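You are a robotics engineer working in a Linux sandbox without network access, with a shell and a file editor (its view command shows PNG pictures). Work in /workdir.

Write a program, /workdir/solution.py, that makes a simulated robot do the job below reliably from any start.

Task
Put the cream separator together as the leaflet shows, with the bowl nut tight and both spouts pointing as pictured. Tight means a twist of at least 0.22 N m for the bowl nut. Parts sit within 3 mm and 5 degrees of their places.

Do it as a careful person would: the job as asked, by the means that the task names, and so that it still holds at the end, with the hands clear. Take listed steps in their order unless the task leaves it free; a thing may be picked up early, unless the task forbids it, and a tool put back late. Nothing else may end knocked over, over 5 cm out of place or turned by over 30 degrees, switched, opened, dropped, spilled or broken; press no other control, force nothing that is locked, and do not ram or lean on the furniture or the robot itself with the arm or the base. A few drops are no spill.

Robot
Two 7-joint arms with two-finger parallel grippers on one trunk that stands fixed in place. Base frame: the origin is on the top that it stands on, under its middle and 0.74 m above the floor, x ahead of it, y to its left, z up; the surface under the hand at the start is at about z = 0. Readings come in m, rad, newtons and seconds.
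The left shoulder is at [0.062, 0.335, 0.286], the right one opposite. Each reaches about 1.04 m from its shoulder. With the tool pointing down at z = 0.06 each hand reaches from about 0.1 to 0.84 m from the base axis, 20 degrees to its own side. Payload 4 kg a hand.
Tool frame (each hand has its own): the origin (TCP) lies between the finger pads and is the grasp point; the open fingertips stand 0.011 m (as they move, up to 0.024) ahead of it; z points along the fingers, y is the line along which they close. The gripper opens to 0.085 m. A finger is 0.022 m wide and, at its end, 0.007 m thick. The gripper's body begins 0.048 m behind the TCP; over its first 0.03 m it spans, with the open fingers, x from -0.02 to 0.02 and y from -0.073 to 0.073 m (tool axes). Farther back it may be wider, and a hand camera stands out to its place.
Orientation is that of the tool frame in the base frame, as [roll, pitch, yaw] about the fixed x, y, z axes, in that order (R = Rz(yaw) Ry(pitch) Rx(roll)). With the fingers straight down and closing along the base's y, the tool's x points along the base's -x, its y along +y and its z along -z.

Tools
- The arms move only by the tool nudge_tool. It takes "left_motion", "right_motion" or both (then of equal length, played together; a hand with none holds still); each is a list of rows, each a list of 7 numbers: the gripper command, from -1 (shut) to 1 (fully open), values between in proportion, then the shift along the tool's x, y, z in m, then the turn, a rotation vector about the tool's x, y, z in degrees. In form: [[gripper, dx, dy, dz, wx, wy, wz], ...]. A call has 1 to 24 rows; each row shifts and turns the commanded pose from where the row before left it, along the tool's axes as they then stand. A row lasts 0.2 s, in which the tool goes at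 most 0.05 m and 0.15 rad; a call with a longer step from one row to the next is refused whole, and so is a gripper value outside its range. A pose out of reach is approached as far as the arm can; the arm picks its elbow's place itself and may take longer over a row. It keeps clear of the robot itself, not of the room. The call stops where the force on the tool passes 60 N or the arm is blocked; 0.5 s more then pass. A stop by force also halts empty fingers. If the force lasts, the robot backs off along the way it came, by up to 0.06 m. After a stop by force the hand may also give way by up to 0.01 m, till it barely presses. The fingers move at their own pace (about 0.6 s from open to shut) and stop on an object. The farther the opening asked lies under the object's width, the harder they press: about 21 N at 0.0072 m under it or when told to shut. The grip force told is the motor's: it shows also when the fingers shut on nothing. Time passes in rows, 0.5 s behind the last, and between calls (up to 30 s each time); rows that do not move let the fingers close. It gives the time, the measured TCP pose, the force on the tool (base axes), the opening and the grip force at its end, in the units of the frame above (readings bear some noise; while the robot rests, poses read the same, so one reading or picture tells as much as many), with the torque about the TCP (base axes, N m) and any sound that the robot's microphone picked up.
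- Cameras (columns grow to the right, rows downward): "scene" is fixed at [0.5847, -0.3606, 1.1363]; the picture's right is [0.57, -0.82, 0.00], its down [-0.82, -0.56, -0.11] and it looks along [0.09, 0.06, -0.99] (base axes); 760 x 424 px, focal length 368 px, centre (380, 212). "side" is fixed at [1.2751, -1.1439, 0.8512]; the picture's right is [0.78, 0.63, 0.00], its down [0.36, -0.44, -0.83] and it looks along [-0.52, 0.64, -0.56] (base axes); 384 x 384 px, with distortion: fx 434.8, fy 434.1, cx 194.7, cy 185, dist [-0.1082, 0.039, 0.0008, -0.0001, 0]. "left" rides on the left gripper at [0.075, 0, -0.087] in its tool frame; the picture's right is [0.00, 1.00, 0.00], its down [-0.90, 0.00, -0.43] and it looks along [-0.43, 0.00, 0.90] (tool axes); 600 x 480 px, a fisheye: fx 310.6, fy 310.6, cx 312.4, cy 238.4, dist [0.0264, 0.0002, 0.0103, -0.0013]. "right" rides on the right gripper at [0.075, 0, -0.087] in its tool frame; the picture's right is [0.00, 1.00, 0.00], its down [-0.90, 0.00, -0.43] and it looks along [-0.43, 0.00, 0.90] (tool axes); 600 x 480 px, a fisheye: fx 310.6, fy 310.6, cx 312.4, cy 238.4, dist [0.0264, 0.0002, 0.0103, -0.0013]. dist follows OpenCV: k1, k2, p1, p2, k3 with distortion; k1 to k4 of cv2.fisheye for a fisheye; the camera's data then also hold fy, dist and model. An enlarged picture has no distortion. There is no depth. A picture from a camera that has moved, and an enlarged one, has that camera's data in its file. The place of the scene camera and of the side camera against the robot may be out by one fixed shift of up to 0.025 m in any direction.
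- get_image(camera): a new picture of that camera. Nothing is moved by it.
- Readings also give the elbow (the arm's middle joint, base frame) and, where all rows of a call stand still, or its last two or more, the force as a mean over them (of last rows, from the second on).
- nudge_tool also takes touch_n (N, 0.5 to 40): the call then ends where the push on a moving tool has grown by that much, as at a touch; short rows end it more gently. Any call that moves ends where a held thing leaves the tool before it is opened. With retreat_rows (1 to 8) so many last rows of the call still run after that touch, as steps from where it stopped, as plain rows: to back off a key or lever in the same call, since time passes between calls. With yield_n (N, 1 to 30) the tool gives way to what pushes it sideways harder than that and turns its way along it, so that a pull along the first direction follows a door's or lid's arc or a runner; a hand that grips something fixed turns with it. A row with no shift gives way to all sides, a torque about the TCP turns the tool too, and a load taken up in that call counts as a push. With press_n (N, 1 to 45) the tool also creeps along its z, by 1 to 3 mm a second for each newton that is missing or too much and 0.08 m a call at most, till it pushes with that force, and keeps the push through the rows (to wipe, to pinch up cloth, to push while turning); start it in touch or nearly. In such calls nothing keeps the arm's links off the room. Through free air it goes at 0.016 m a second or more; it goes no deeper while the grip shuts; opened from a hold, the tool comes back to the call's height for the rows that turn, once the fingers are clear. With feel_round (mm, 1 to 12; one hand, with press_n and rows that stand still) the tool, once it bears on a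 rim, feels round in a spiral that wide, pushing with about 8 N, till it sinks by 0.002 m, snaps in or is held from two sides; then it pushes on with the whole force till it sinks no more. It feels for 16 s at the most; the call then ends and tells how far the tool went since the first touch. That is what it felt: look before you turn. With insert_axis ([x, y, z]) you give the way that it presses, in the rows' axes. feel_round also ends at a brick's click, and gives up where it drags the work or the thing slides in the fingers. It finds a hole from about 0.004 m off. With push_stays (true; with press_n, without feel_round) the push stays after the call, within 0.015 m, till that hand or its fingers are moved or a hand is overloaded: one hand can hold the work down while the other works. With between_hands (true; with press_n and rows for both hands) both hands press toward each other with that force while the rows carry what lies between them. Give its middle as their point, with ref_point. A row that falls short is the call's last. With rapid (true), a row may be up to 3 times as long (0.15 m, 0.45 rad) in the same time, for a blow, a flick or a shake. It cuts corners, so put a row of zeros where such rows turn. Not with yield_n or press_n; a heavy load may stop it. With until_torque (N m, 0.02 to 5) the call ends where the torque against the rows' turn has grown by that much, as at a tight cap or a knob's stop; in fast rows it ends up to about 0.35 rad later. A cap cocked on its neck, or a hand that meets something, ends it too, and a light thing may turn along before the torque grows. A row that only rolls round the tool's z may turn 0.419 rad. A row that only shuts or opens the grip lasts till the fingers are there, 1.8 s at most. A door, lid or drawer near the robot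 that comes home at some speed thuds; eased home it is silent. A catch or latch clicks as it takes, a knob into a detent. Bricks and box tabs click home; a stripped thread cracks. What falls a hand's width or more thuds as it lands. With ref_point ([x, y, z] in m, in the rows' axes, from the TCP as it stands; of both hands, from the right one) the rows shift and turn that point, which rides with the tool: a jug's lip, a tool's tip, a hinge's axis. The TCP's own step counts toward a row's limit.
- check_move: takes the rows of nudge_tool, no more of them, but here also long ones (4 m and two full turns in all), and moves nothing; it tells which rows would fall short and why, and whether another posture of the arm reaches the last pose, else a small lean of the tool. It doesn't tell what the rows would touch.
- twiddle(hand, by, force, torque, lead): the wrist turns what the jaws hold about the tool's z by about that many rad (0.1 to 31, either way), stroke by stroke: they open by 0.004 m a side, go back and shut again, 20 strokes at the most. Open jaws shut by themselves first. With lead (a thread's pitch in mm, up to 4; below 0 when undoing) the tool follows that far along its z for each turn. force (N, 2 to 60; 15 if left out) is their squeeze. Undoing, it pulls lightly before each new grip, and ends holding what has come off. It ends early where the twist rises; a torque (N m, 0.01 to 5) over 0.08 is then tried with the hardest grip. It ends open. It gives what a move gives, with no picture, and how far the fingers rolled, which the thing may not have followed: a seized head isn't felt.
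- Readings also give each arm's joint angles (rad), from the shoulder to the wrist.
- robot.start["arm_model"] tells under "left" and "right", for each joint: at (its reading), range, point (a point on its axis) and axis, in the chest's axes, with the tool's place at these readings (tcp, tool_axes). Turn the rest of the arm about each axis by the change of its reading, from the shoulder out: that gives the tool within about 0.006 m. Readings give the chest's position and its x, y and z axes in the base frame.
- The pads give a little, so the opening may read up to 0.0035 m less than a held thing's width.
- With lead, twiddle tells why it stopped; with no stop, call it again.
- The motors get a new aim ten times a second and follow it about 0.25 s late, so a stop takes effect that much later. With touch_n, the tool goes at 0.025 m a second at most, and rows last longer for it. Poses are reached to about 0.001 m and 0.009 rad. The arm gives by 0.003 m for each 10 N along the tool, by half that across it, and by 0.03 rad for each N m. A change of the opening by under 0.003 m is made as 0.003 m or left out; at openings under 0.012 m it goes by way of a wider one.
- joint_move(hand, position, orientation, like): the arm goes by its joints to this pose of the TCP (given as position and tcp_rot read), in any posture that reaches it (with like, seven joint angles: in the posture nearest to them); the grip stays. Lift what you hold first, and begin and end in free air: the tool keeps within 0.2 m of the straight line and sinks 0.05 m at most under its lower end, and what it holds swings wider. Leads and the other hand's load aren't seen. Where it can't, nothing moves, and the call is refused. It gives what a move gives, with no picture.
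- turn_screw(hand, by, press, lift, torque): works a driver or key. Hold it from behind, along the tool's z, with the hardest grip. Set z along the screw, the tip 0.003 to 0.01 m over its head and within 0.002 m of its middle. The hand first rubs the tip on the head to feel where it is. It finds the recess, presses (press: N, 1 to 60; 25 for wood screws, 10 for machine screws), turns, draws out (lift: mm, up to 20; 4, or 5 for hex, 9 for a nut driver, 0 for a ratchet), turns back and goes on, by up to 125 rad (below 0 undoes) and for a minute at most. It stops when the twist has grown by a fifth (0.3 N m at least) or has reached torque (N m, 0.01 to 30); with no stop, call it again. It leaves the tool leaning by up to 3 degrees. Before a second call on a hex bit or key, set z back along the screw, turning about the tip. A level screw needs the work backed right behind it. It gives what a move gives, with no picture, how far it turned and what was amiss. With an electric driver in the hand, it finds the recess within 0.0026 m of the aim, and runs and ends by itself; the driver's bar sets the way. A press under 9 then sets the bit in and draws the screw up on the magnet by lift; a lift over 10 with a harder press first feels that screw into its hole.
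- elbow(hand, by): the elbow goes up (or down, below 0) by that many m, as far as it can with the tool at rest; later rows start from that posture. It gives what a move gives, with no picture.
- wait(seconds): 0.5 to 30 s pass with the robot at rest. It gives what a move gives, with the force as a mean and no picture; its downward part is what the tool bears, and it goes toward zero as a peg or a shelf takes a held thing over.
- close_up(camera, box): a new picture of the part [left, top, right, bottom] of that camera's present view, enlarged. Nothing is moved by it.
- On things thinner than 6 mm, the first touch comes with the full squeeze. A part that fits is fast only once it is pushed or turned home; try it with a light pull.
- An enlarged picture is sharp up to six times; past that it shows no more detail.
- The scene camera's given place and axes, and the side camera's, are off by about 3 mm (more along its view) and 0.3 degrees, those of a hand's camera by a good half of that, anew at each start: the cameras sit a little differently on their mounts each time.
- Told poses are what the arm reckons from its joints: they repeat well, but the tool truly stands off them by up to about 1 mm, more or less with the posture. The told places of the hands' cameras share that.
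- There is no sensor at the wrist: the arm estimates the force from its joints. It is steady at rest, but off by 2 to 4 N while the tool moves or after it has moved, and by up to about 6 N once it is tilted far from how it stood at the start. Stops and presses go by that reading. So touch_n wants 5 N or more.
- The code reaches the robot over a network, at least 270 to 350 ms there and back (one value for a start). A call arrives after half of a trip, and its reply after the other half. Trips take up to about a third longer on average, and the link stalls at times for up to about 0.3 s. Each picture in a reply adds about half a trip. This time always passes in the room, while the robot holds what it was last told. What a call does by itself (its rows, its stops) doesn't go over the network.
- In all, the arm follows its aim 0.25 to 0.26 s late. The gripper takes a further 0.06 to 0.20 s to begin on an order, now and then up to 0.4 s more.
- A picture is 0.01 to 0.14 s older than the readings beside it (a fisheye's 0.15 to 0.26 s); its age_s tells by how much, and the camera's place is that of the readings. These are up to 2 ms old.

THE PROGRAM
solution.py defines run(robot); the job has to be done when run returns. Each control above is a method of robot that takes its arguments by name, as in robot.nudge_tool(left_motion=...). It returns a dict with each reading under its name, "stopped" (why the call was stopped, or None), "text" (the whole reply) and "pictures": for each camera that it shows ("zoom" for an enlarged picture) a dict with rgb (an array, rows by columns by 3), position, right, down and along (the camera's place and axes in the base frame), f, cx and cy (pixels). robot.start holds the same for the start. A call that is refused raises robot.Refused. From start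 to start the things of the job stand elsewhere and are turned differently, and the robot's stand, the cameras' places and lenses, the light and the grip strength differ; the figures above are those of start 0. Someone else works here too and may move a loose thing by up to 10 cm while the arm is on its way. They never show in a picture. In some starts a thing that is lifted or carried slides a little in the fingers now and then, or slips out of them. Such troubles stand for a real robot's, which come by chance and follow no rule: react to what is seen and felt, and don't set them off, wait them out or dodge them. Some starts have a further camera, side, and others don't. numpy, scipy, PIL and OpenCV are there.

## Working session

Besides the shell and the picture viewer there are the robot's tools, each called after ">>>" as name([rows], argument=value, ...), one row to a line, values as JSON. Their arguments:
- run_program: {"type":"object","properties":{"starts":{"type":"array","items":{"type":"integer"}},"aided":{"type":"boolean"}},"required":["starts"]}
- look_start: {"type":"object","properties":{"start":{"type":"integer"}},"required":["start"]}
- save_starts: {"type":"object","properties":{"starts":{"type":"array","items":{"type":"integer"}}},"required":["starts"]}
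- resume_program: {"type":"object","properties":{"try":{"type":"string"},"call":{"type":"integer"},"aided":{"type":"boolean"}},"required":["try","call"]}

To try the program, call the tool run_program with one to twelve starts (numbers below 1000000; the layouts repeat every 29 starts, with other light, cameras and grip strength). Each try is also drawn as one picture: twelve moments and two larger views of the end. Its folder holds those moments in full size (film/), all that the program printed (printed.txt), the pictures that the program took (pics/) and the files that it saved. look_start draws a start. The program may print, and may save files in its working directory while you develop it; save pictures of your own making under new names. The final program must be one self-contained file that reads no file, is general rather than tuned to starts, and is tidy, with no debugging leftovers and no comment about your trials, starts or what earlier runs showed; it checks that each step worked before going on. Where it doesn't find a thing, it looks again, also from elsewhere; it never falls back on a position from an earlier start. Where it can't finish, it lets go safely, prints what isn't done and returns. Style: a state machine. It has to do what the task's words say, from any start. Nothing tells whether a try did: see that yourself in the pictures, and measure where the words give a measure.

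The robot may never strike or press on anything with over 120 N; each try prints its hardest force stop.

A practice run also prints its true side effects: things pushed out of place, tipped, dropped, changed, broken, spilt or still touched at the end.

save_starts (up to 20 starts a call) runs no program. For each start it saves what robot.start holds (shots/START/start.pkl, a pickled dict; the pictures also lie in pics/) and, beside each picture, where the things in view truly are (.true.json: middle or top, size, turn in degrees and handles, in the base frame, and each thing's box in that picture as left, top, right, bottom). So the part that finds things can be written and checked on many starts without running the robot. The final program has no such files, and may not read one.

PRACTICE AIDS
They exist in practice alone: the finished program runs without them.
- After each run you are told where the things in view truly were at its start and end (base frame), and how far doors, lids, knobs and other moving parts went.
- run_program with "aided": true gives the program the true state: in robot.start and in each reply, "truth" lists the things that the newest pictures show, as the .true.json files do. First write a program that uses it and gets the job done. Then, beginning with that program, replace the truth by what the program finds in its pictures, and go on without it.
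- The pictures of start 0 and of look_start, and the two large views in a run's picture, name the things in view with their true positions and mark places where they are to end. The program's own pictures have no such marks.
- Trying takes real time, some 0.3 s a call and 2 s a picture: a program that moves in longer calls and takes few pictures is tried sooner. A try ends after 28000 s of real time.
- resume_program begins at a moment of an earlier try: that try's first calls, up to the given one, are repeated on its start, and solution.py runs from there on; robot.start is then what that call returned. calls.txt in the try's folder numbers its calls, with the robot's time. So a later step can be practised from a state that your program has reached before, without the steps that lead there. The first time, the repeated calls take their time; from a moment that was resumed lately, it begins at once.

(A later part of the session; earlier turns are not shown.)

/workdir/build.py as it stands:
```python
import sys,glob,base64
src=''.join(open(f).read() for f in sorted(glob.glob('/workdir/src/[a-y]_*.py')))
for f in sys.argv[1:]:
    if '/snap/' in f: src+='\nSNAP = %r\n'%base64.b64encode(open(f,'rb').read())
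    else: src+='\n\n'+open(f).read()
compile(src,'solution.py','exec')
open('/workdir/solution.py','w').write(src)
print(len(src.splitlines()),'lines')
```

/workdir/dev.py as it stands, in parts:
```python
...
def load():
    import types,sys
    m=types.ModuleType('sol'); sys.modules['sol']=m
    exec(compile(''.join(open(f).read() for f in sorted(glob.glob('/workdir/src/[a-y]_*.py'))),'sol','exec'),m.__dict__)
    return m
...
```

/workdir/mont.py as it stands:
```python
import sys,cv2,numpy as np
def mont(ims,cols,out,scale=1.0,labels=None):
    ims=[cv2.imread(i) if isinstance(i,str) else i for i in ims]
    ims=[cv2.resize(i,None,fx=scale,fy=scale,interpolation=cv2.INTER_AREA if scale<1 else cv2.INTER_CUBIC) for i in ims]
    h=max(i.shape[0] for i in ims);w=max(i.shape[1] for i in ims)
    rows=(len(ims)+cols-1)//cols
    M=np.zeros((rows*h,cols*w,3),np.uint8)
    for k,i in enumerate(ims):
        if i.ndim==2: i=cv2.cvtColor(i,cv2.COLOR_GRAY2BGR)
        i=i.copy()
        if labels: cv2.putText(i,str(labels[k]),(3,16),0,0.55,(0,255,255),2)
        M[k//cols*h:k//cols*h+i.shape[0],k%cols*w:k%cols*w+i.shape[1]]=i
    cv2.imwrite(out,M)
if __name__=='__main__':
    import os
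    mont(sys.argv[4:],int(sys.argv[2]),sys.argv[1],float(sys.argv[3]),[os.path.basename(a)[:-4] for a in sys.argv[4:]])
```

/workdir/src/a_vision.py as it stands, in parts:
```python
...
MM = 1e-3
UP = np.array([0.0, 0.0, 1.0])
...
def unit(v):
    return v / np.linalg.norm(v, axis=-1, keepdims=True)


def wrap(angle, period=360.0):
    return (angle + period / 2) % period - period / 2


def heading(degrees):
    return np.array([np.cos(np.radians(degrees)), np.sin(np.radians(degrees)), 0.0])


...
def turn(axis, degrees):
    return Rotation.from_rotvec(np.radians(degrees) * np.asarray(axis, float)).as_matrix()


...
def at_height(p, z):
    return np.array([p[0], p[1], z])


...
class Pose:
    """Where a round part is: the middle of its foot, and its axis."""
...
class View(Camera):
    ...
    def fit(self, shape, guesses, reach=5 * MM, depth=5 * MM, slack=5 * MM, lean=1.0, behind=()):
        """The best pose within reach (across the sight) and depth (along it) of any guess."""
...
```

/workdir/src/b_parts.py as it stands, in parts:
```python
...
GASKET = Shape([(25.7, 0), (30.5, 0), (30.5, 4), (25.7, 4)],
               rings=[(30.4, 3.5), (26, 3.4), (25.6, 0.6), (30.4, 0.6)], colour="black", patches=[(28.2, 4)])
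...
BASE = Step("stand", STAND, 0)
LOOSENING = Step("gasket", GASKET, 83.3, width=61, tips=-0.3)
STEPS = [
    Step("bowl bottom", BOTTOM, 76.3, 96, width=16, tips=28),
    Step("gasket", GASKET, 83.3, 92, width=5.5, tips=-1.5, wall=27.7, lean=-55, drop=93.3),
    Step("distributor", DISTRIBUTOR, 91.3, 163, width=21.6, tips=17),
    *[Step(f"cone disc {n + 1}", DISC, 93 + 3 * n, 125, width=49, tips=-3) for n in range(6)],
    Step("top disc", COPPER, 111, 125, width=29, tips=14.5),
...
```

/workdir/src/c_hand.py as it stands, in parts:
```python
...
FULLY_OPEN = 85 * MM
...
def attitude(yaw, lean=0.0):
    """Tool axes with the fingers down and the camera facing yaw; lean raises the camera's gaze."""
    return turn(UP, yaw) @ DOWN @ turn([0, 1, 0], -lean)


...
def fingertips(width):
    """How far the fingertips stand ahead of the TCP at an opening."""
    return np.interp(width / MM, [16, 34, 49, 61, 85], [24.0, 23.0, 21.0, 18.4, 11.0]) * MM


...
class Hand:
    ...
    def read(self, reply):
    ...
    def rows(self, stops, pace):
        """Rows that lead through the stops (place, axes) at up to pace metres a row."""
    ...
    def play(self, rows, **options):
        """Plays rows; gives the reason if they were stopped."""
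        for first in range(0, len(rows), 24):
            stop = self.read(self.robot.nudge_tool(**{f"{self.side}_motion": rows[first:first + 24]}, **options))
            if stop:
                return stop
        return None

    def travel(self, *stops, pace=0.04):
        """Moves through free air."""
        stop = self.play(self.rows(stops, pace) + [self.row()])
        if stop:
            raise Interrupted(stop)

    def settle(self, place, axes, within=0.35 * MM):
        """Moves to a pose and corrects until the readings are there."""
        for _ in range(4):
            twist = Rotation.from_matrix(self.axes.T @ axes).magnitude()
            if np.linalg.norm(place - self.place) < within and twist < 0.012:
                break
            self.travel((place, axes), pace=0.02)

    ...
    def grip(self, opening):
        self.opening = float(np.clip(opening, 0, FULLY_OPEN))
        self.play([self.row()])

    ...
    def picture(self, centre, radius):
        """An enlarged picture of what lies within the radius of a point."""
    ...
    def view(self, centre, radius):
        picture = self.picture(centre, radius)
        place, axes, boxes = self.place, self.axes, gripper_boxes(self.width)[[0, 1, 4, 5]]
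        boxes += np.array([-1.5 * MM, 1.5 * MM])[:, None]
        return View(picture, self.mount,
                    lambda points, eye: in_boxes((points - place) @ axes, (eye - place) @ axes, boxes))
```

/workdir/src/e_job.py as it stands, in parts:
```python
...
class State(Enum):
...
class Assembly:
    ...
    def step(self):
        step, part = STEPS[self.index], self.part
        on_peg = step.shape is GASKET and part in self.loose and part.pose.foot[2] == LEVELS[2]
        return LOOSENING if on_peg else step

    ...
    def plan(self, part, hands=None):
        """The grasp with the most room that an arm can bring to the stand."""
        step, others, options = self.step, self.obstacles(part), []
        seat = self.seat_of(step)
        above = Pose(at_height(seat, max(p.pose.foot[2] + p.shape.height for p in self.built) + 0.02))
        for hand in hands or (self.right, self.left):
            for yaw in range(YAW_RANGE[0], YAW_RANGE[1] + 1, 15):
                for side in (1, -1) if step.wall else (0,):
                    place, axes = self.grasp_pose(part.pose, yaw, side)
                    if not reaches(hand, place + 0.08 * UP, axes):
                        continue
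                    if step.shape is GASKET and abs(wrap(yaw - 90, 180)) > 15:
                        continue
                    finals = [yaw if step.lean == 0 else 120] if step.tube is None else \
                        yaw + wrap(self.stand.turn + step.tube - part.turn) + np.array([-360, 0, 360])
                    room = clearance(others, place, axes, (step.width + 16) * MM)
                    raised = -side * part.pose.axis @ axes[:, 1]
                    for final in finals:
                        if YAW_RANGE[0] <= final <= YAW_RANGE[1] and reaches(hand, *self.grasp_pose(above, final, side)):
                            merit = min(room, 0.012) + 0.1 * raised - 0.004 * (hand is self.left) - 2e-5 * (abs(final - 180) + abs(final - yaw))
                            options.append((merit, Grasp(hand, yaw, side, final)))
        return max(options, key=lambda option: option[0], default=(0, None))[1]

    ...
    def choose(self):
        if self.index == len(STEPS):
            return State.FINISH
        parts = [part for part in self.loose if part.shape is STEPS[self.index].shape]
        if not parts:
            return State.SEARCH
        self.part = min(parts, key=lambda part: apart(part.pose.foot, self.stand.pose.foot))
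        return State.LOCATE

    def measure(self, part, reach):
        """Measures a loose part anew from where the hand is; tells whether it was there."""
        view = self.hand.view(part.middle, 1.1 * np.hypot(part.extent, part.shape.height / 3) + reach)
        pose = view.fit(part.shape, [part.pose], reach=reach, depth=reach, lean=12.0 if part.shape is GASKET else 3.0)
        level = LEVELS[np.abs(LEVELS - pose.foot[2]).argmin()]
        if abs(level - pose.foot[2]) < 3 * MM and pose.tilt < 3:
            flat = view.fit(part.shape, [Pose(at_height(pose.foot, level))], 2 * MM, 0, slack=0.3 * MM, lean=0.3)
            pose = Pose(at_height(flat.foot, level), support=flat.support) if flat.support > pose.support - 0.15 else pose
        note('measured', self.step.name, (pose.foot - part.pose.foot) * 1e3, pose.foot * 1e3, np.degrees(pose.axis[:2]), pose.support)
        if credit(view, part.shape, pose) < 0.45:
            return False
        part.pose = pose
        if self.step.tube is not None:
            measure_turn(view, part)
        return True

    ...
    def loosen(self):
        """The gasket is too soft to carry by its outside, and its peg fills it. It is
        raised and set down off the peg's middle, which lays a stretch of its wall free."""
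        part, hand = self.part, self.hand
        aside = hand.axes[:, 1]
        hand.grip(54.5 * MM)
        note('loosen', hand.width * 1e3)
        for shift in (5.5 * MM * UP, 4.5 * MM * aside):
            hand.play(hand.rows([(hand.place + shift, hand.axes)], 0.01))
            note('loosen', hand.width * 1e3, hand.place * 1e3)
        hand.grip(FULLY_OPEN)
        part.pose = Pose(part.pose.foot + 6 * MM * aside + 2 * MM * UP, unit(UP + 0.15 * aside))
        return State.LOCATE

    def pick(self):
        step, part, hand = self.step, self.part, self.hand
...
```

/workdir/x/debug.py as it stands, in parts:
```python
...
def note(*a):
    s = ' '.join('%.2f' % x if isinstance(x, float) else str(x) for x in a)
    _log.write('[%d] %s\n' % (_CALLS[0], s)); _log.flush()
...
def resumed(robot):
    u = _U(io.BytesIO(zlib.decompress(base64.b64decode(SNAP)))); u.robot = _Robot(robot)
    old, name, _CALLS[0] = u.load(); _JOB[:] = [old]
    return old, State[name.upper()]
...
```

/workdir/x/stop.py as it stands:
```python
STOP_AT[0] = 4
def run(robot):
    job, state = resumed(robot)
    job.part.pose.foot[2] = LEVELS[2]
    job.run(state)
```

View /workdir/v/g.png

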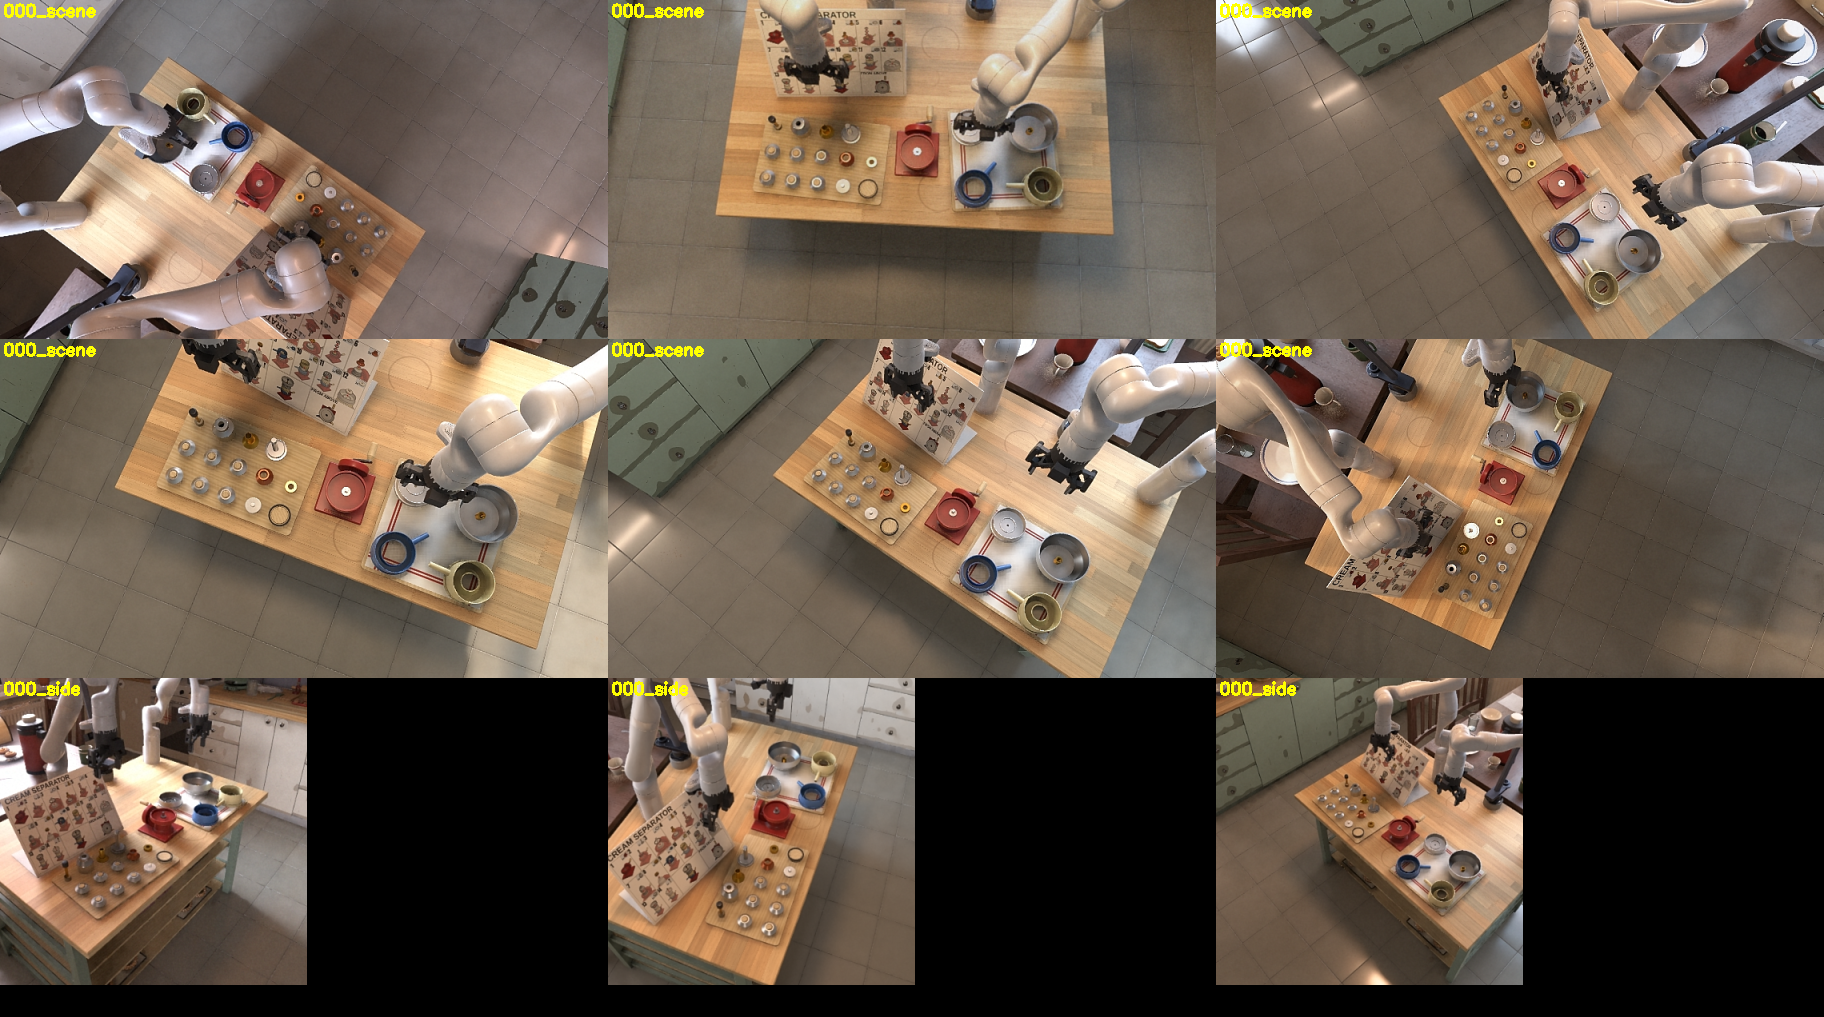

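```bash
cd /workdir; python3 - <<'EOF'
import json,numpy as np
np.set_printoptions(precision=3,suppress=True)
def ray(n,u,v):
    c=json.load(open(f'shots/{n}/pics/000_scene.json'))
    d=np.array(c['right'])*(u-c['cx'])/c['f']+np.array(c['down'])*(v-c['cy'])/c['f']+np.array(c['along'])
    return np.array(c['position']),d
def at(n,u,v,z):
    p,d=ray(n,u,v); return p+d*(z-p[2])/d[2]
print(at(1,211,120,0),at(1,374,119,0))
for z in (0.2,0.24,0.26,0.28,0.3):
    a,b=at(1,186,10,z),at(1,371,10,z); print(z,a,b,np.linalg.norm(a-b))
f=lambda x,y,ox,oy:((x-ox)/0.8,(y-oy)/0.8)
print(5,at(5,*f(1406,648,1216,339),0) if 0 else '', at(5,*f(1404,600,1216,339),0),at(5,*f(1477,513,1216,339),0))
for z in (0.24,0.26,0.28): print(at(5,*f(1326,587,1216,339),z),at(5,*f(1409,477,1216,339),z))
print(4,at(4,*f(862,405,608,339),0),at(4,*f(941,463,608,339),0),at(4,*f(988,375,608,339),0.26))
print(3,at(3,*f(346,435,0,339),0))
print(2,at(2,*f(1557,140,1216,0),0),at(2,*f(1612,96,1216,0),0.26))
print(0,at(0,*f(262,227,0,0),0))
EOF
```

```text
[ 0.348 -0.661  0.   ] [ 0.323 -0.232  0.   ]
0.2 [ 0.152 -0.687  0.2  ] [ 0.13  -0.248  0.2  ] 0.4400730170347081
0.24 [ 0.177 -0.671  0.24 ] [ 0.156 -0.246  0.24 ] 0.42580115009666014
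0.26 [ 0.19  -0.663  0.26 ] [ 0.169 -0.245  0.26 ] 0.41866521662763606
0.28 [ 0.202 -0.655  0.28 ] [ 0.181 -0.244  0.28 ] 0.4115292831586122
0.3 [ 0.215 -0.647  0.3  ] [ 0.194 -0.243  0.3  ] 0.4043933496895882
5  [ 0.368 -0.764  0.   ] [ 0.486 -0.336  0.   ]
[ 0.189 -0.744  0.24 ] [ 0.274 -0.321  0.24 ]
[ 0.199 -0.735  0.26 ] [ 0.282 -0.322  0.26 ]
[ 0.21  -0.727  0.28 ] [ 0.291 -0.322  0.28 ]
4 [ 0.321 -0.731  0.   ] [ 0.364 -0.339  0.   ] [ 0.155 -0.323  0.26 ]
3 [ 0.378 -0.229  0.   ]
2 [ 0.437 -0.349  0.   ] [ 0.272 -0.314  0.26 ]
0 [ 0.417 -0.283  0.   ]
```

```bash
cd /workdir; cat > x/e7.py <<'EOF'
def run(robot):
    job, _ = resumed(robot)
    h, l = job.right, job.left; pose = job.part.pose
    axes = attitude(90); width = 61
    h.opening = 0.075
    h.travel((at_height(h.place, 0.12), h.axes), (at_height(pose.foot, 0.12), axes))
    A = attitude(285, 55)
    l.travel((np.array([0.55, 0.1, 0.25]), A), (np.array([0.655, -0.08, 0.2]), A), (np.array([0.655, -0.15, 0.125]), A))
    def shot(s):
        l.picture(pose.foot + 0.005 * UP, 0.05)
        note(s, h.reply['time'], h.place * 1e3, h.width * 1e3, h.reply['right_grip_force'], h.force)
    h.travel((at_height(pose.foot, 0.07), axes))
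    v = h.view(pose.foot, 0.045); pose = v.fit(GASKET, [Pose(at_height(pose.foot, 0.022))], reach=0.008, depth=0, slack=0.0003, lean=0.3); note('at', pose.foot * 1e3, pose.tilt, pose.support)
    c = at_height(pose.foot, 0.022)
    place = c + (-2 * MM) * UP - fingertips(width * MM) * axes[:, 2]
    for trial, sgn in enumerate((1, -1, 1)):
        h.opening = 0.080
        h.settle(place + 0.012 * UP, axes, 0.6 * MM); h.settle(place, axes, 0.5 * MM)
        if trial: h.grip(0.062); h.grip(0.07)
        h.grip(57.5 * MM); note('shut', h.width * 1e3)
        aside = sgn * axes[:, 1]
        R = turn(np.cross(UP, aside), 9)
        pivot = c + 22 * MM * aside
        p1 = pivot + R @ (h.place - pivot) - 0.3 * MM * UP
        stop = h.play(h.rows([(p1, R @ axes)], 0.003)); shot('rolled %s' % stop)
        stop = h.play(h.rows([(p1 + 6.5 * MM * aside - 2 * MM * UP, R @ axes)], 0.003)); shot('shifted %s' % stop)
        h.grip(0.08); h.travel((at_height(c, 0.075), axes)); shot('open')
        v = h.view(c, 0.05); p = v.fit(GASKET, [Pose(c), Pose(c + 6.5 * MM * aside + 1.5 * MM * UP, unit(UP + 0.16 * aside))], reach=0.008, depth=0.003, slack=0.002, lean=8)
        note('now', (p.foot - c) * 1e3, np.degrees(p.axis[:2]), p.support)
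EOF
python3 build.py x/debug.py runs/015_start1/snap/58_pick_1 x/e7.py
```

```text
1290 lines
```

>>> resume_program(try="015_start1", call=58)

```text
start 1: the program ran to its end; ended at 211 s after 50 calls; force stops 0; side effects: none; picture: runs/023_start1/film.png
truly, at the start (base frame, m): separator stand middle [0.5, -0.19, 0.048], turned 90.0 degrees; bowl bottom middle [0.48, -0.402, 0.054], turned 86.0 degrees; bowl gasket middle [0.654, -0.335, 0.024], turned 86.0 degrees; milk distributor middle [0.475, -0.48, 0.032], turned 86.0 degrees; cone disc middle [0.555, -0.563, 0.029], turned 86.0 degrees; cone disc middle [0.55, -0.641, 0.029], turned 86.0 degrees; cone disc middle [0.56, -0.485, 0.029], turned 86.0 degrees; cone disc middle [0.635, -0.646, 0.029], turned 86.0 degrees; cone disc middle [0.64, -0.568, 0.029], turned 86.0 degrees; cone disc middle [0.645, -0.491, 0.029], turned 86.0 degrees; copper top disc middle [0.565, -0.407, 0.035], turned 86.0 degrees; bowl hood middle [0.47, -0.558, 0.039], turned 86.0 degrees; skim milk spout middle [0.619, 0.003, 0.033], turned 143.0 degrees; cream spout middle [0.623, 0.168, 0.04], turned -90.0 degrees; float chamber middle [0.443, -0.029, 0.028], turned 95.0 degrees; milk float middle [0.649, -0.413, 0.022], turned 86.0 degrees
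truly, at the end (base frame, m): separator stand middle [0.5, -0.19, 0.048], turned 90.0 degrees; bowl bottom middle [0.543, -0.19, 0.12], turned 89.0 degrees; bowl gasket middle [0.645, -0.336, 0.023], turned 84.0 degrees; milk distributor middle [0.475, -0.48, 0.032], turned 87.0 degrees; cone disc middle [0.555, -0.563, 0.029], turned 87.0 degrees; cone disc middle [0.55, -0.641, 0.029], turned 87.0 degrees; cone disc middle [0.559, -0.485, 0.029], turned 87.0 degrees; cone disc middle [0.635, -0.646, 0.029], turned 87.0 degrees; cone disc middle [0.64, -0.568, 0.029], turned 87.0 degrees; cone disc middle [0.644, -0.49, 0.029], turned 87.0 degrees; copper top disc middle [0.564, -0.408, 0.035], turned 87.0 degrees; bowl hood middle [0.47, -0.558, 0.039], turned 87.0 degrees; skim milk spout middle [0.619, 0.003, 0.033], turned 143.0 degrees; cream spout middle [0.623, 0.168, 0.04], turned -90.0 degrees; float chamber middle [0.443, -0.029, 0.028], turned 95.0 degrees; milk float middle [0.649, -0.413, 0.022], turned 87.0 degrees
```

```bash
cd /workdir; d=$(ls -d runs/* | tail -1); cat $d/log.txt $d/printed.txt; python3 mont.py v/g.png 4 0.55 $(ls $d/pics/*.png | tail -12)
```

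```text
[63] at [ 652.99 -333.32   21.39] 0.42 0.86
[70] shut 60.80
[72] rolled None 170.60 [ 649.9 -333.4   41.7] 58.90 3.60 [-1.6 -3.3  2. ]
[74] shifted None 173.10 [ 644.9 -333.5   40. ] 60.80 12.60 [ 1.6 -2.4  1.7]
[77] open 176.30 [ 652.6 -332.9   74.7] 80.00 0.10 [-1.1 -1.1  1. ]
[78] now [-5.93 -0.15 -0.45] [-7.95  0.58] 0.86
[85] shut 57.90
[87] rolled None 187.90 [ 656.1 -334.    42. ] 57.90 0.20 [ 0.3 -1.6 -0.6]
[89] shifted None 189.80 [ 662.  -332.2   38. ] 57.90 0.00 [-0.1 -3.   0.7]
[92] open 193.00 [ 653.6 -333.8   75.2] 80.00 0.00 [-0.7 -2.2  0.5]
[93] now [-2.84  0.4  -1.07] [ 0.34 -1.06] 0.41
[100] shut 57.90
[102] rolled None 204.60 [ 649.9 -333.4   40.9] 57.90 0.00 [-1.1 -1.5  0.9]
[104] shifted None 206.60 [ 643.2 -333.7   39.2] 57.90 0.00 [ 0.4 -1.2  1.6]
[107] open 210.00 [ 652.8 -333.2   75.2] 80.00 0.00 [ 0.1 -0.7  1. ]
[108] now [-4.43 -4.41  1.26] [-7.9   3.05] 0.45
```

View /workdir/v/g.png

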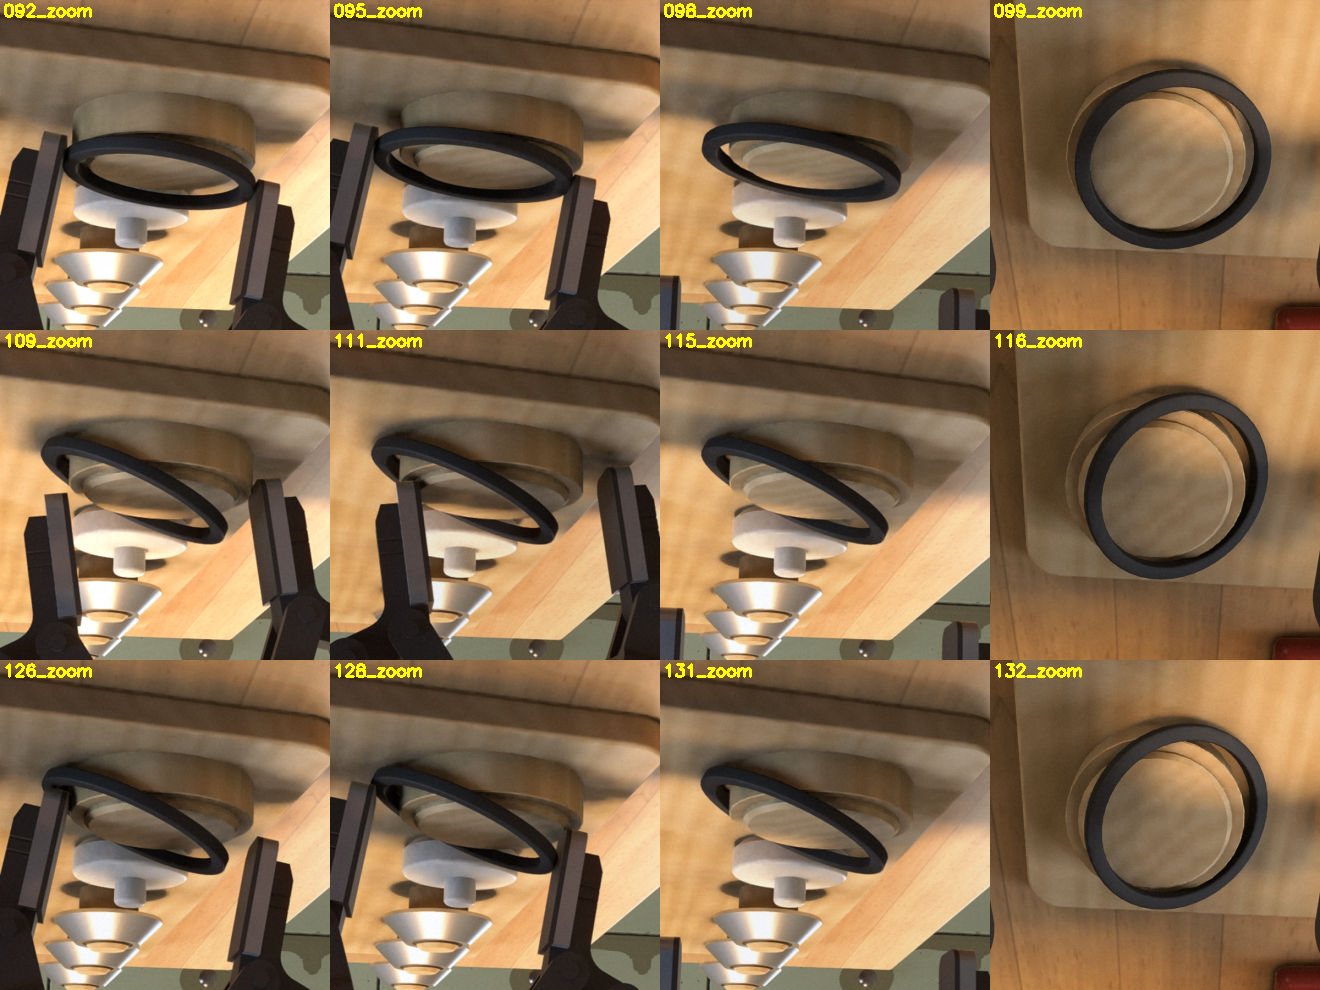

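```bash
cd /workdir; python3 - <<'EOF'
p='src/b_parts.py'; s=open(p).read()
s=s.replace("lean=-55, drop=93.3","lean=-50, drop=93.3").replace("width=61, tips=-0.3)","width=61, tips=-2.5)")
open(p,'w').write(s)
p='src/e_job.py'; s=open(p).read()
s=s.replace("if step.shape is GASKET and abs(wrap(yaw - 90, 180)) > 15:","if step.shape is GASKET and not 150 <= yaw <= 180:")
s=s.replace("finals = [yaw if step.lean == 0 else 120]","finals = [yaw if step.lean == 0 else 145]")
a=s.index("        aside = hand.axes[:, 1]"); b=s.index("        return State.LOCATE\n\n    def pick")
s=s[:a]+'''        aside = hand.axes[:, 1]
        tipping, pivot = turn(np.cross(UP, aside), 9), part.pose.foot + 22 * MM * aside
        hand.grip(57.5 * MM)
        raised, axes = pivot + tipping @ (hand.place - pivot) - 0.3 * MM * UP, tipping @ hand.axes
        hand.play(hand.rows([(raised, axes)], 3 * MM))
        note('loosen', hand.width * 1e3, hand.place * 1e3)
        hand.play(hand.rows([(raised + 6.5 * MM * aside - 2 * MM * UP, axes)], 3 * MM))
        note('loosen', hand.width * 1e3, hand.place * 1e3)
        hand.grip(FULLY_OPEN)
        part.pose = Pose(part.pose.foot + 6 * MM * aside - 0.5 * MM * UP, tipping @ UP)
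'''+s[b:]
s=s.replace('''        pose = view.fit(part.shape, [part.pose], reach=reach, depth=reach, lean=12.0 if part.shape is GASKET else 3.0)
''','''        guesses = [part.pose]
        if part.shape is GASKET:
            guesses += [Pose(part.pose.foot, unit(UP + slope * heading(angle)))
                        for slope, count in ((0, 1), (0.2, 6), (0.45, 12)) for angle in np.arange(count) * 360 / count]
        pose = view.fit(part.shape, guesses, reach=reach, depth=reach, lean=10.0 if part.shape is GASKET else 3.0)
''')
open(p,'w').write(s)
EOF
python3 build.py x/debug.py runs/015_start1/snap/56_locate_1 x/stop.py
```

```text
1272 lines
```

>>> resume_program(try="015_start1", call=56)

```text
start 1: the program ran to its end; ended at 314 s after 97 calls; force stops 0; side effects: none; picture: runs/024_start1/film.png
truly, at the start (base frame, m): separator stand middle [0.5, -0.19, 0.048], turned 90.0 degrees; bowl bottom middle [0.48, -0.402, 0.054], turned 86.0 degrees; bowl gasket middle [0.654, -0.335, 0.024], turned 86.0 degrees; milk distributor middle [0.475, -0.48, 0.032], turned 86.0 degrees; cone disc middle [0.555, -0.563, 0.029], turned 86.0 degrees; cone disc middle [0.55, -0.641, 0.029], turned 86.0 degrees; cone disc middle [0.56, -0.485, 0.029], turned 86.0 degrees; cone disc middle [0.635, -0.646, 0.029], turned 86.0 degrees; cone disc middle [0.64, -0.568, 0.029], turned 86.0 degrees; cone disc middle [0.645, -0.491, 0.029], turned 86.0 degrees; copper top disc middle [0.565, -0.407, 0.035], turned 86.0 degrees; bowl hood middle [0.47, -0.558, 0.039], turned 86.0 degrees; skim milk spout middle [0.619, 0.003, 0.033], turned 143.0 degrees; cream spout middle [0.623, 0.168, 0.04], turned -90.0 degrees; float chamber middle [0.443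, -0.029, 0.028], turned 95.0 degrees; milk float middle [0.649, -0.413, 0.022], turned 86.0 degrees
truly, at the end (base frame, m): separator stand middle [0.5, -0.19, 0.048], turned 90.0 degrees; bowl bottom middle [0.543, -0.19, 0.12], turned 89.0 degrees; bowl gasket middle [0.543, -0.19, 0.085], turned 51.0 degrees; milk distributor middle [0.543, -0.19, 0.113], turned 87.0 degrees; cone disc middle [0.555, -0.563, 0.029], turned 86.0 degrees; cone disc middle [0.55, -0.641, 0.029], turned 86.0 degrees; cone disc middle [0.543, -0.19, 0.1], turned 86.0 degrees; cone disc middle [0.635, -0.646, 0.029], turned 86.0 degrees; cone disc middle [0.64, -0.568, 0.029], turned 86.0 degrees; cone disc middle [0.645, -0.491, 0.029], turned 86.0 degrees; copper top disc middle [0.565, -0.407, 0.035], turned 86.0 degrees; bowl hood middle [0.47, -0.558, 0.039], turned 86.0 degrees; skim milk spout middle [0.619, 0.003, 0.033], turned 143.0 degrees; cream spout middle [0.623, 0.168, 0.04], turned -90.0 degrees; float chamber middle [0.443, -0.029, 0.028], turned 95.0 degrees; milk float middle [0.649, -0.413, 0.022], turned 86.0 degrees
```

```bash
cd /workdir; d=$(ls -d runs/* | tail -1); cat $d/log.txt; tail -3 $d/printed.txt; python3 mont.py v/g.png 5 0.5 $(ls $d/ov/*.jpg | head -20)
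```

```text
[58] measured gasket [-0.32  1.4   0.  ] [ 653.19 -333.11   22.5 ] [0. 0.] 0.80
[58] grasp right 180 0 180
[56-58] locate(1) -> APPROACH
[58-66] approach(1) -> LOOSEN
[68] loosen 60.80 [ 653.8 -335.9   42.2]
[69] loosen 60.80 [ 652.7 -341.    37.2]
[66-70] loosen(1) -> LOCATE
[72] measured gasket [-0.75  0.92 -0.55] [ 652.46 -338.19   21.46] [-1.   -7.14] 0.76
[72] grasp right 180 -1 145
[70-72] locate(1) -> APPROACH
[72-79] approach(1) -> PICK
[80] gripped 3.80 [-1.1 -3.   8.3]
[79-81] pick(1) -> CARRY
[83] guide [-0.17 -0.32 -0.27] 0.48
[81-83] carry(1) -> ALIGN
[85] held [1.65 1.02 0.59] 4.43 0.79 3.80
[83-89] align(1) -> INSERT
[94] inserted False [-0.14  0.13  9.27] [ 0.1 -0.8  2.2] [0.04 0.05 0.24]
[89-94] insert(1) -> RELEASE
[94-97] release(1) -> VERIFY
[99] verify gasket [0.49 0.52 0.12] 0.93 0.86 0.00
[97-99] verify(2) -> CHOOSE
[99-99] choose(2) -> LOCATE
[101] measured distributor [-0.78  2.12 -0.04] [ 474.22 -478.09   10.  ] [0. 0.] 0.91
[101] grasp right 210 0 210
[99-101] locate(2) -> APPROACH
[101-105] approach(2) -> PICK
[106] gripped 21.80 [ 0.6 -2.3  2.1]
[105-107] pick(2) -> CARRY
[109] guide [-0.46 -0.01  0.58] 0.70
[107-109] carry(2) -> ALIGN
[111] held [-0.11 -1.03  1.04] 0.18 0.96 21.80
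[109-115] align(2) -> INSERT
[118]    STOP nudge_tool stopped in row 9 (right hand): the force on the tool changed by as much as was asked; the commanded pose now lies on the row's line, as far along as the tool got
[119] inserted True [ 0.16 -0.26 -1.43] [ 0.1 -2.   1. ] [ 0.14 -0.09  0.1 ]
[115-119] insert(2) -> RELEASE
[119-122] release(2) -> VERIFY
[124] verify distributor [ 0.09 -0.13 -1.59] 0.08 0.92 0.00
[122-124] verify(3) -> CHOOSE
[124-124] choose(3) -> LOCATE
[126] measured cone disc 1 [-0.51  1.77 -0.16] [ 559.04 -483.3    22.5 ] [0. 0.] 0.94
[126] grasp right 210 0 210
[124-126] locate(3) -> APPROACH
[126-133] approach(3) -> PICK
[134] gripped 48.60 [-0.2 -1.5  0.2]
[133-135] pick(3) -> CARRY
[137] guide [ 0.16  0.   -0.19] 0.78
[135-137] carry(3) -> ALIGN
[139] held [-0.34 -0.87 -0.27] 1.01 0.90 48.60
[137-143] align(3) -> INSERT
[147]    STOP nudge_tool stopped in row 24 (right hand): the force on the tool changed by as much as was asked; the commanded pose now lies on the row's line, as far along as the tool got
[148] inserted True [ 0.85 -0.04  3.77] [ 0.5 -2.6  0.4] [ 0.12 -0.05  0.11]
[143-148] insert(3) -> RELEASE
[148-151] release(3) -> VERIFY
[153] verify cone disc 1 [-0.03  0.23  0.93] 0.17 0.82 0.00
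[151-153] verify(4) -> CHOOSE
[153-153] choose(4) -> LOCATE
```

View /workdir/v/g.png

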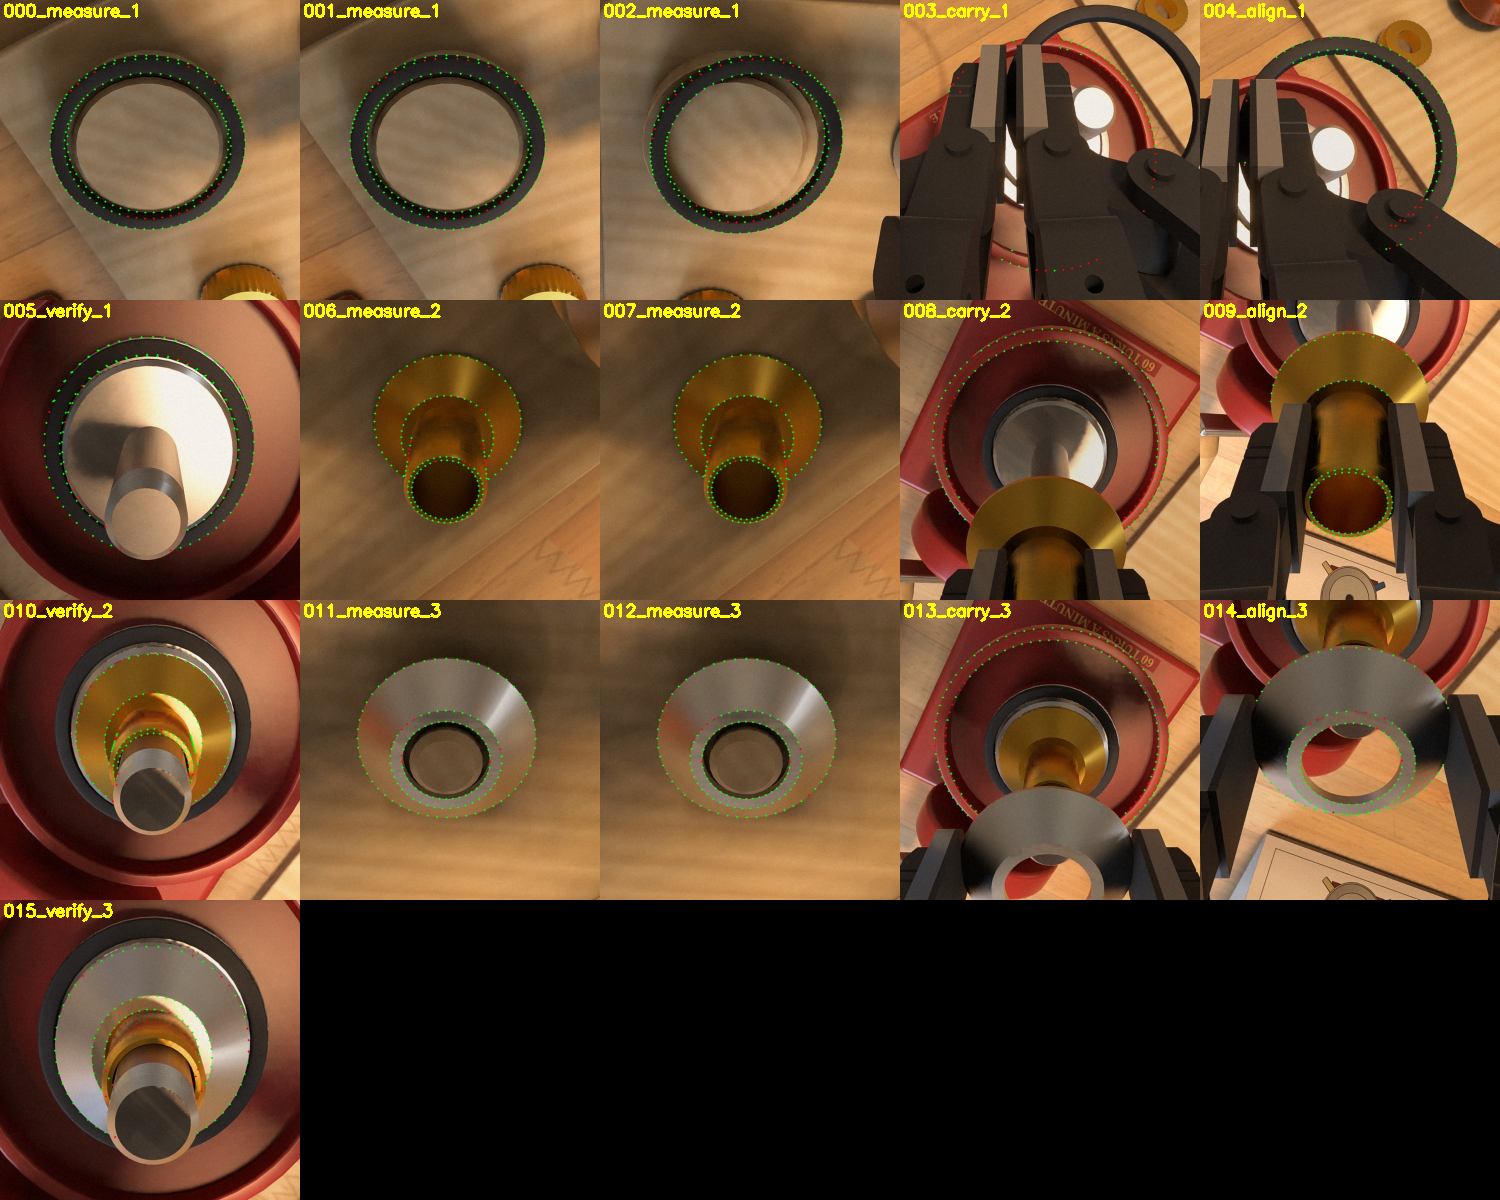

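```bash
cd /workdir; sed -i 's/Step("distributor", DISTRIBUTOR, 91.3/Step("distributor", DISTRIBUTOR, 90.8/; s/DISC, 93 + 3 \* n/DISC, 94 + 3 * n/; s/GASKET, 83.3/GASKET, 83/g' src/b_parts.py; echo "STOP_AT[0] = 12" > x/stop.py; ls runs/024_start1/snap | tail -3; python3 build.py x/debug.py runs/024_start1/snap/153_choose_4 x/stop.py
```

```text
97_verify_1
99_choose_2
99_locate_2
1268 lines
```

>>> resume_program(try="024_start1", call=153)

```text
start 1: the program ran to its end; ended at 315 s after 2 calls; force stops 0; side effects: none; picture: runs/025_start1/film.png
truly, at the start (base frame, m): separator stand middle [0.5, -0.19, 0.048], turned 90.0 degrees; bowl bottom middle [0.48, -0.402, 0.054], turned 86.0 degrees; bowl gasket middle [0.654, -0.335, 0.024], turned 86.0 degrees; milk distributor middle [0.475, -0.48, 0.032], turned 86.0 degrees; cone disc middle [0.555, -0.563, 0.029], turned 86.0 degrees; cone disc middle [0.55, -0.641, 0.029], turned 86.0 degrees; cone disc middle [0.56, -0.485, 0.029], turned 86.0 degrees; cone disc middle [0.635, -0.646, 0.029], turned 86.0 degrees; cone disc middle [0.64, -0.568, 0.029], turned 86.0 degrees; cone disc middle [0.645, -0.491, 0.029], turned 86.0 degrees; copper top disc middle [0.565, -0.407, 0.035], turned 86.0 degrees; bowl hood middle [0.47, -0.558, 0.039], turned 86.0 degrees; skim milk spout middle [0.619, 0.003, 0.033], turned 143.0 degrees; cream spout middle [0.623, 0.168, 0.04], turned -90.0 degrees; float chamber middle [0.443, -0.029, 0.028], turned 95.0 degrees; milk float middle [0.649, -0.413, 0.022], turned 86.0 degrees
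truly, at the end (base frame, m): separator stand middle [0.5, -0.19, 0.048], turned 90.0 degrees; bowl bottom middle [0.543, -0.19, 0.12], turned 89.0 degrees; bowl gasket middle [0.544, -0.189, 0.085], turned 51.0 degrees; milk distributor middle [0.475, -0.48, 0.032], turned 85.0 degrees; cone disc middle [0.555, -0.563, 0.029], turned 86.0 degrees; cone disc middle [0.55, -0.641, 0.029], turned 86.0 degrees; cone disc middle [0.56, -0.485, 0.029], turned 86.0 degrees; cone disc middle [0.635, -0.646, 0.029], turned 86.0 degrees; cone disc middle [0.64, -0.568, 0.029], turned 86.0 degrees; cone disc middle [0.645, -0.491, 0.029], turned 86.0 degrees; copper top disc middle [0.565, -0.407, 0.035], turned 86.0 degrees; bowl hood middle [0.47, -0.558, 0.039], turned 86.0 degrees; skim milk spout middle [0.619, 0.003, 0.033], turned 143.0 degrees; cream spout middle [0.623, 0.168, 0.04], turned -90.0 degrees; float chamber middle [0.443, -0.029, 0.028], turned 95.0 degrees; milk float middle [0.649, -0.413, 0.022], turned 86.0 degrees
Not done: cone disc 2, cone disc 3, cone disc 4, cone disc 5, cone disc 6, top disc, hood, bowl nut, skim milk spout, cream spout, float chamber, float, tank, plug
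```

```bash
cd /workdir; d=$(ls -d runs/* | tail -1); grep -v -e '->' -e 'force on the tool changed' $d/log.txt | cut -c1-900; tail -3 $d/printed.txt; python3 mont.py v/g.png 5 0.5 $(ls $d/ov/*.jpg | tail -15)
```

```text
[155] measured cone disc 2 [ 0.18 -9.57  3.62] [ 644.31 -499.79   26.23] [0.2  0.03] 0.00
Not done: cone disc 2, cone disc 3, cone disc 4, cone disc 5, cone disc 6, top disc, hood, bowl nut, skim milk spout, cream spout, float chamber, float, tank, plug
```

View /workdir/v/g.png

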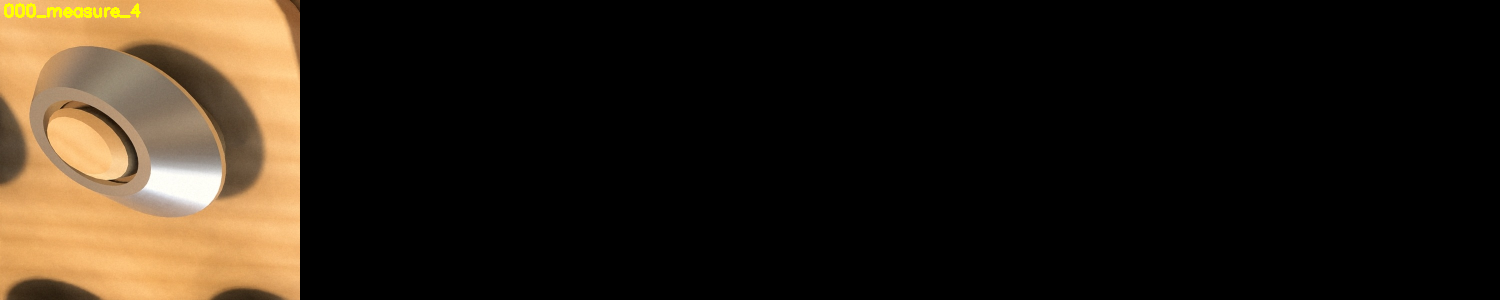

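```bash
cd /workdir; paste runs/024_start1/calls.txt runs/025_start1/calls.txt | awk 'NR%6==0 || NR>150' | cut -c1-100; cat runs/025_start1/printed.txt
```

```text
6 13.4 s close_up	6 13.4 s close_up
12 20.1 s close_up	12 20.1 s close_up
18 30.0 s close_up	18 30.0 s close_up
24 72.7 s close_up	24 72.7 s close_up
30 83.1 s close_up	30 83.1 s close_up
36 96.2 s nudge_tool	36 96.2 s nudge_tool
42 117.1 s nudge_tool	42 117.1 s nudge_tool
48 127.1 s nudge_tool	48 127.1 s nudge_tool
54 140.2 s nudge_tool	54 140.2 s nudge_tool
60 150.1 s nudge_tool	60 150.1 s nudge_tool
66 158.1 s nudge_tool	66 158.1 s nudge_tool
72 166.5 s close_up	72 166.5 s close_up
78 178.3 s nudge_tool	78 178.3 s nudge_tool
84 189.6 s nudge_tool	84 189.6 s nudge_tool
90 199.9 s nudge_tool	90 199.9 s nudge_tool
96 206.0 s close_up	96 206.0 s close_up
102 220.5 s nudge_tool	102 220.5 s nudge_tool
108 234.2 s nudge_tool	108 231.0 s nudge_tool
114 240.8 s nudge_tool	114 237.6 s nudge_tool
120 257.8 s nudge_tool	120 255.0 s nudge_tool
126 267.0 s close_up	126 264.2 s close_up
132 277.1 s nudge_tool	132 273.9 s nudge_tool
138 289.2 s nudge_tool	138 285.9 s nudge_tool
144 297.9 s nudge_tool	144 294.7 s nudge_tool
150 308.6 s close_up	150 305.2 s close_up
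151 311.5 s nudge_tool	151 308.0 s nudge_tool
152 313.1 s nudge_tool	152 309.7 s nudge_tool
153 313.5 s close_up	153 310.0 s close_up
	154 314.1 s nudge_tool
	155 314.4 s close_up
Not done: cone disc 2, cone disc 3, cone disc 4, cone disc 5, cone disc 6, top disc, hood, bowl nut, skim milk spout, cream spout, float chamber, float, tank, plug
```

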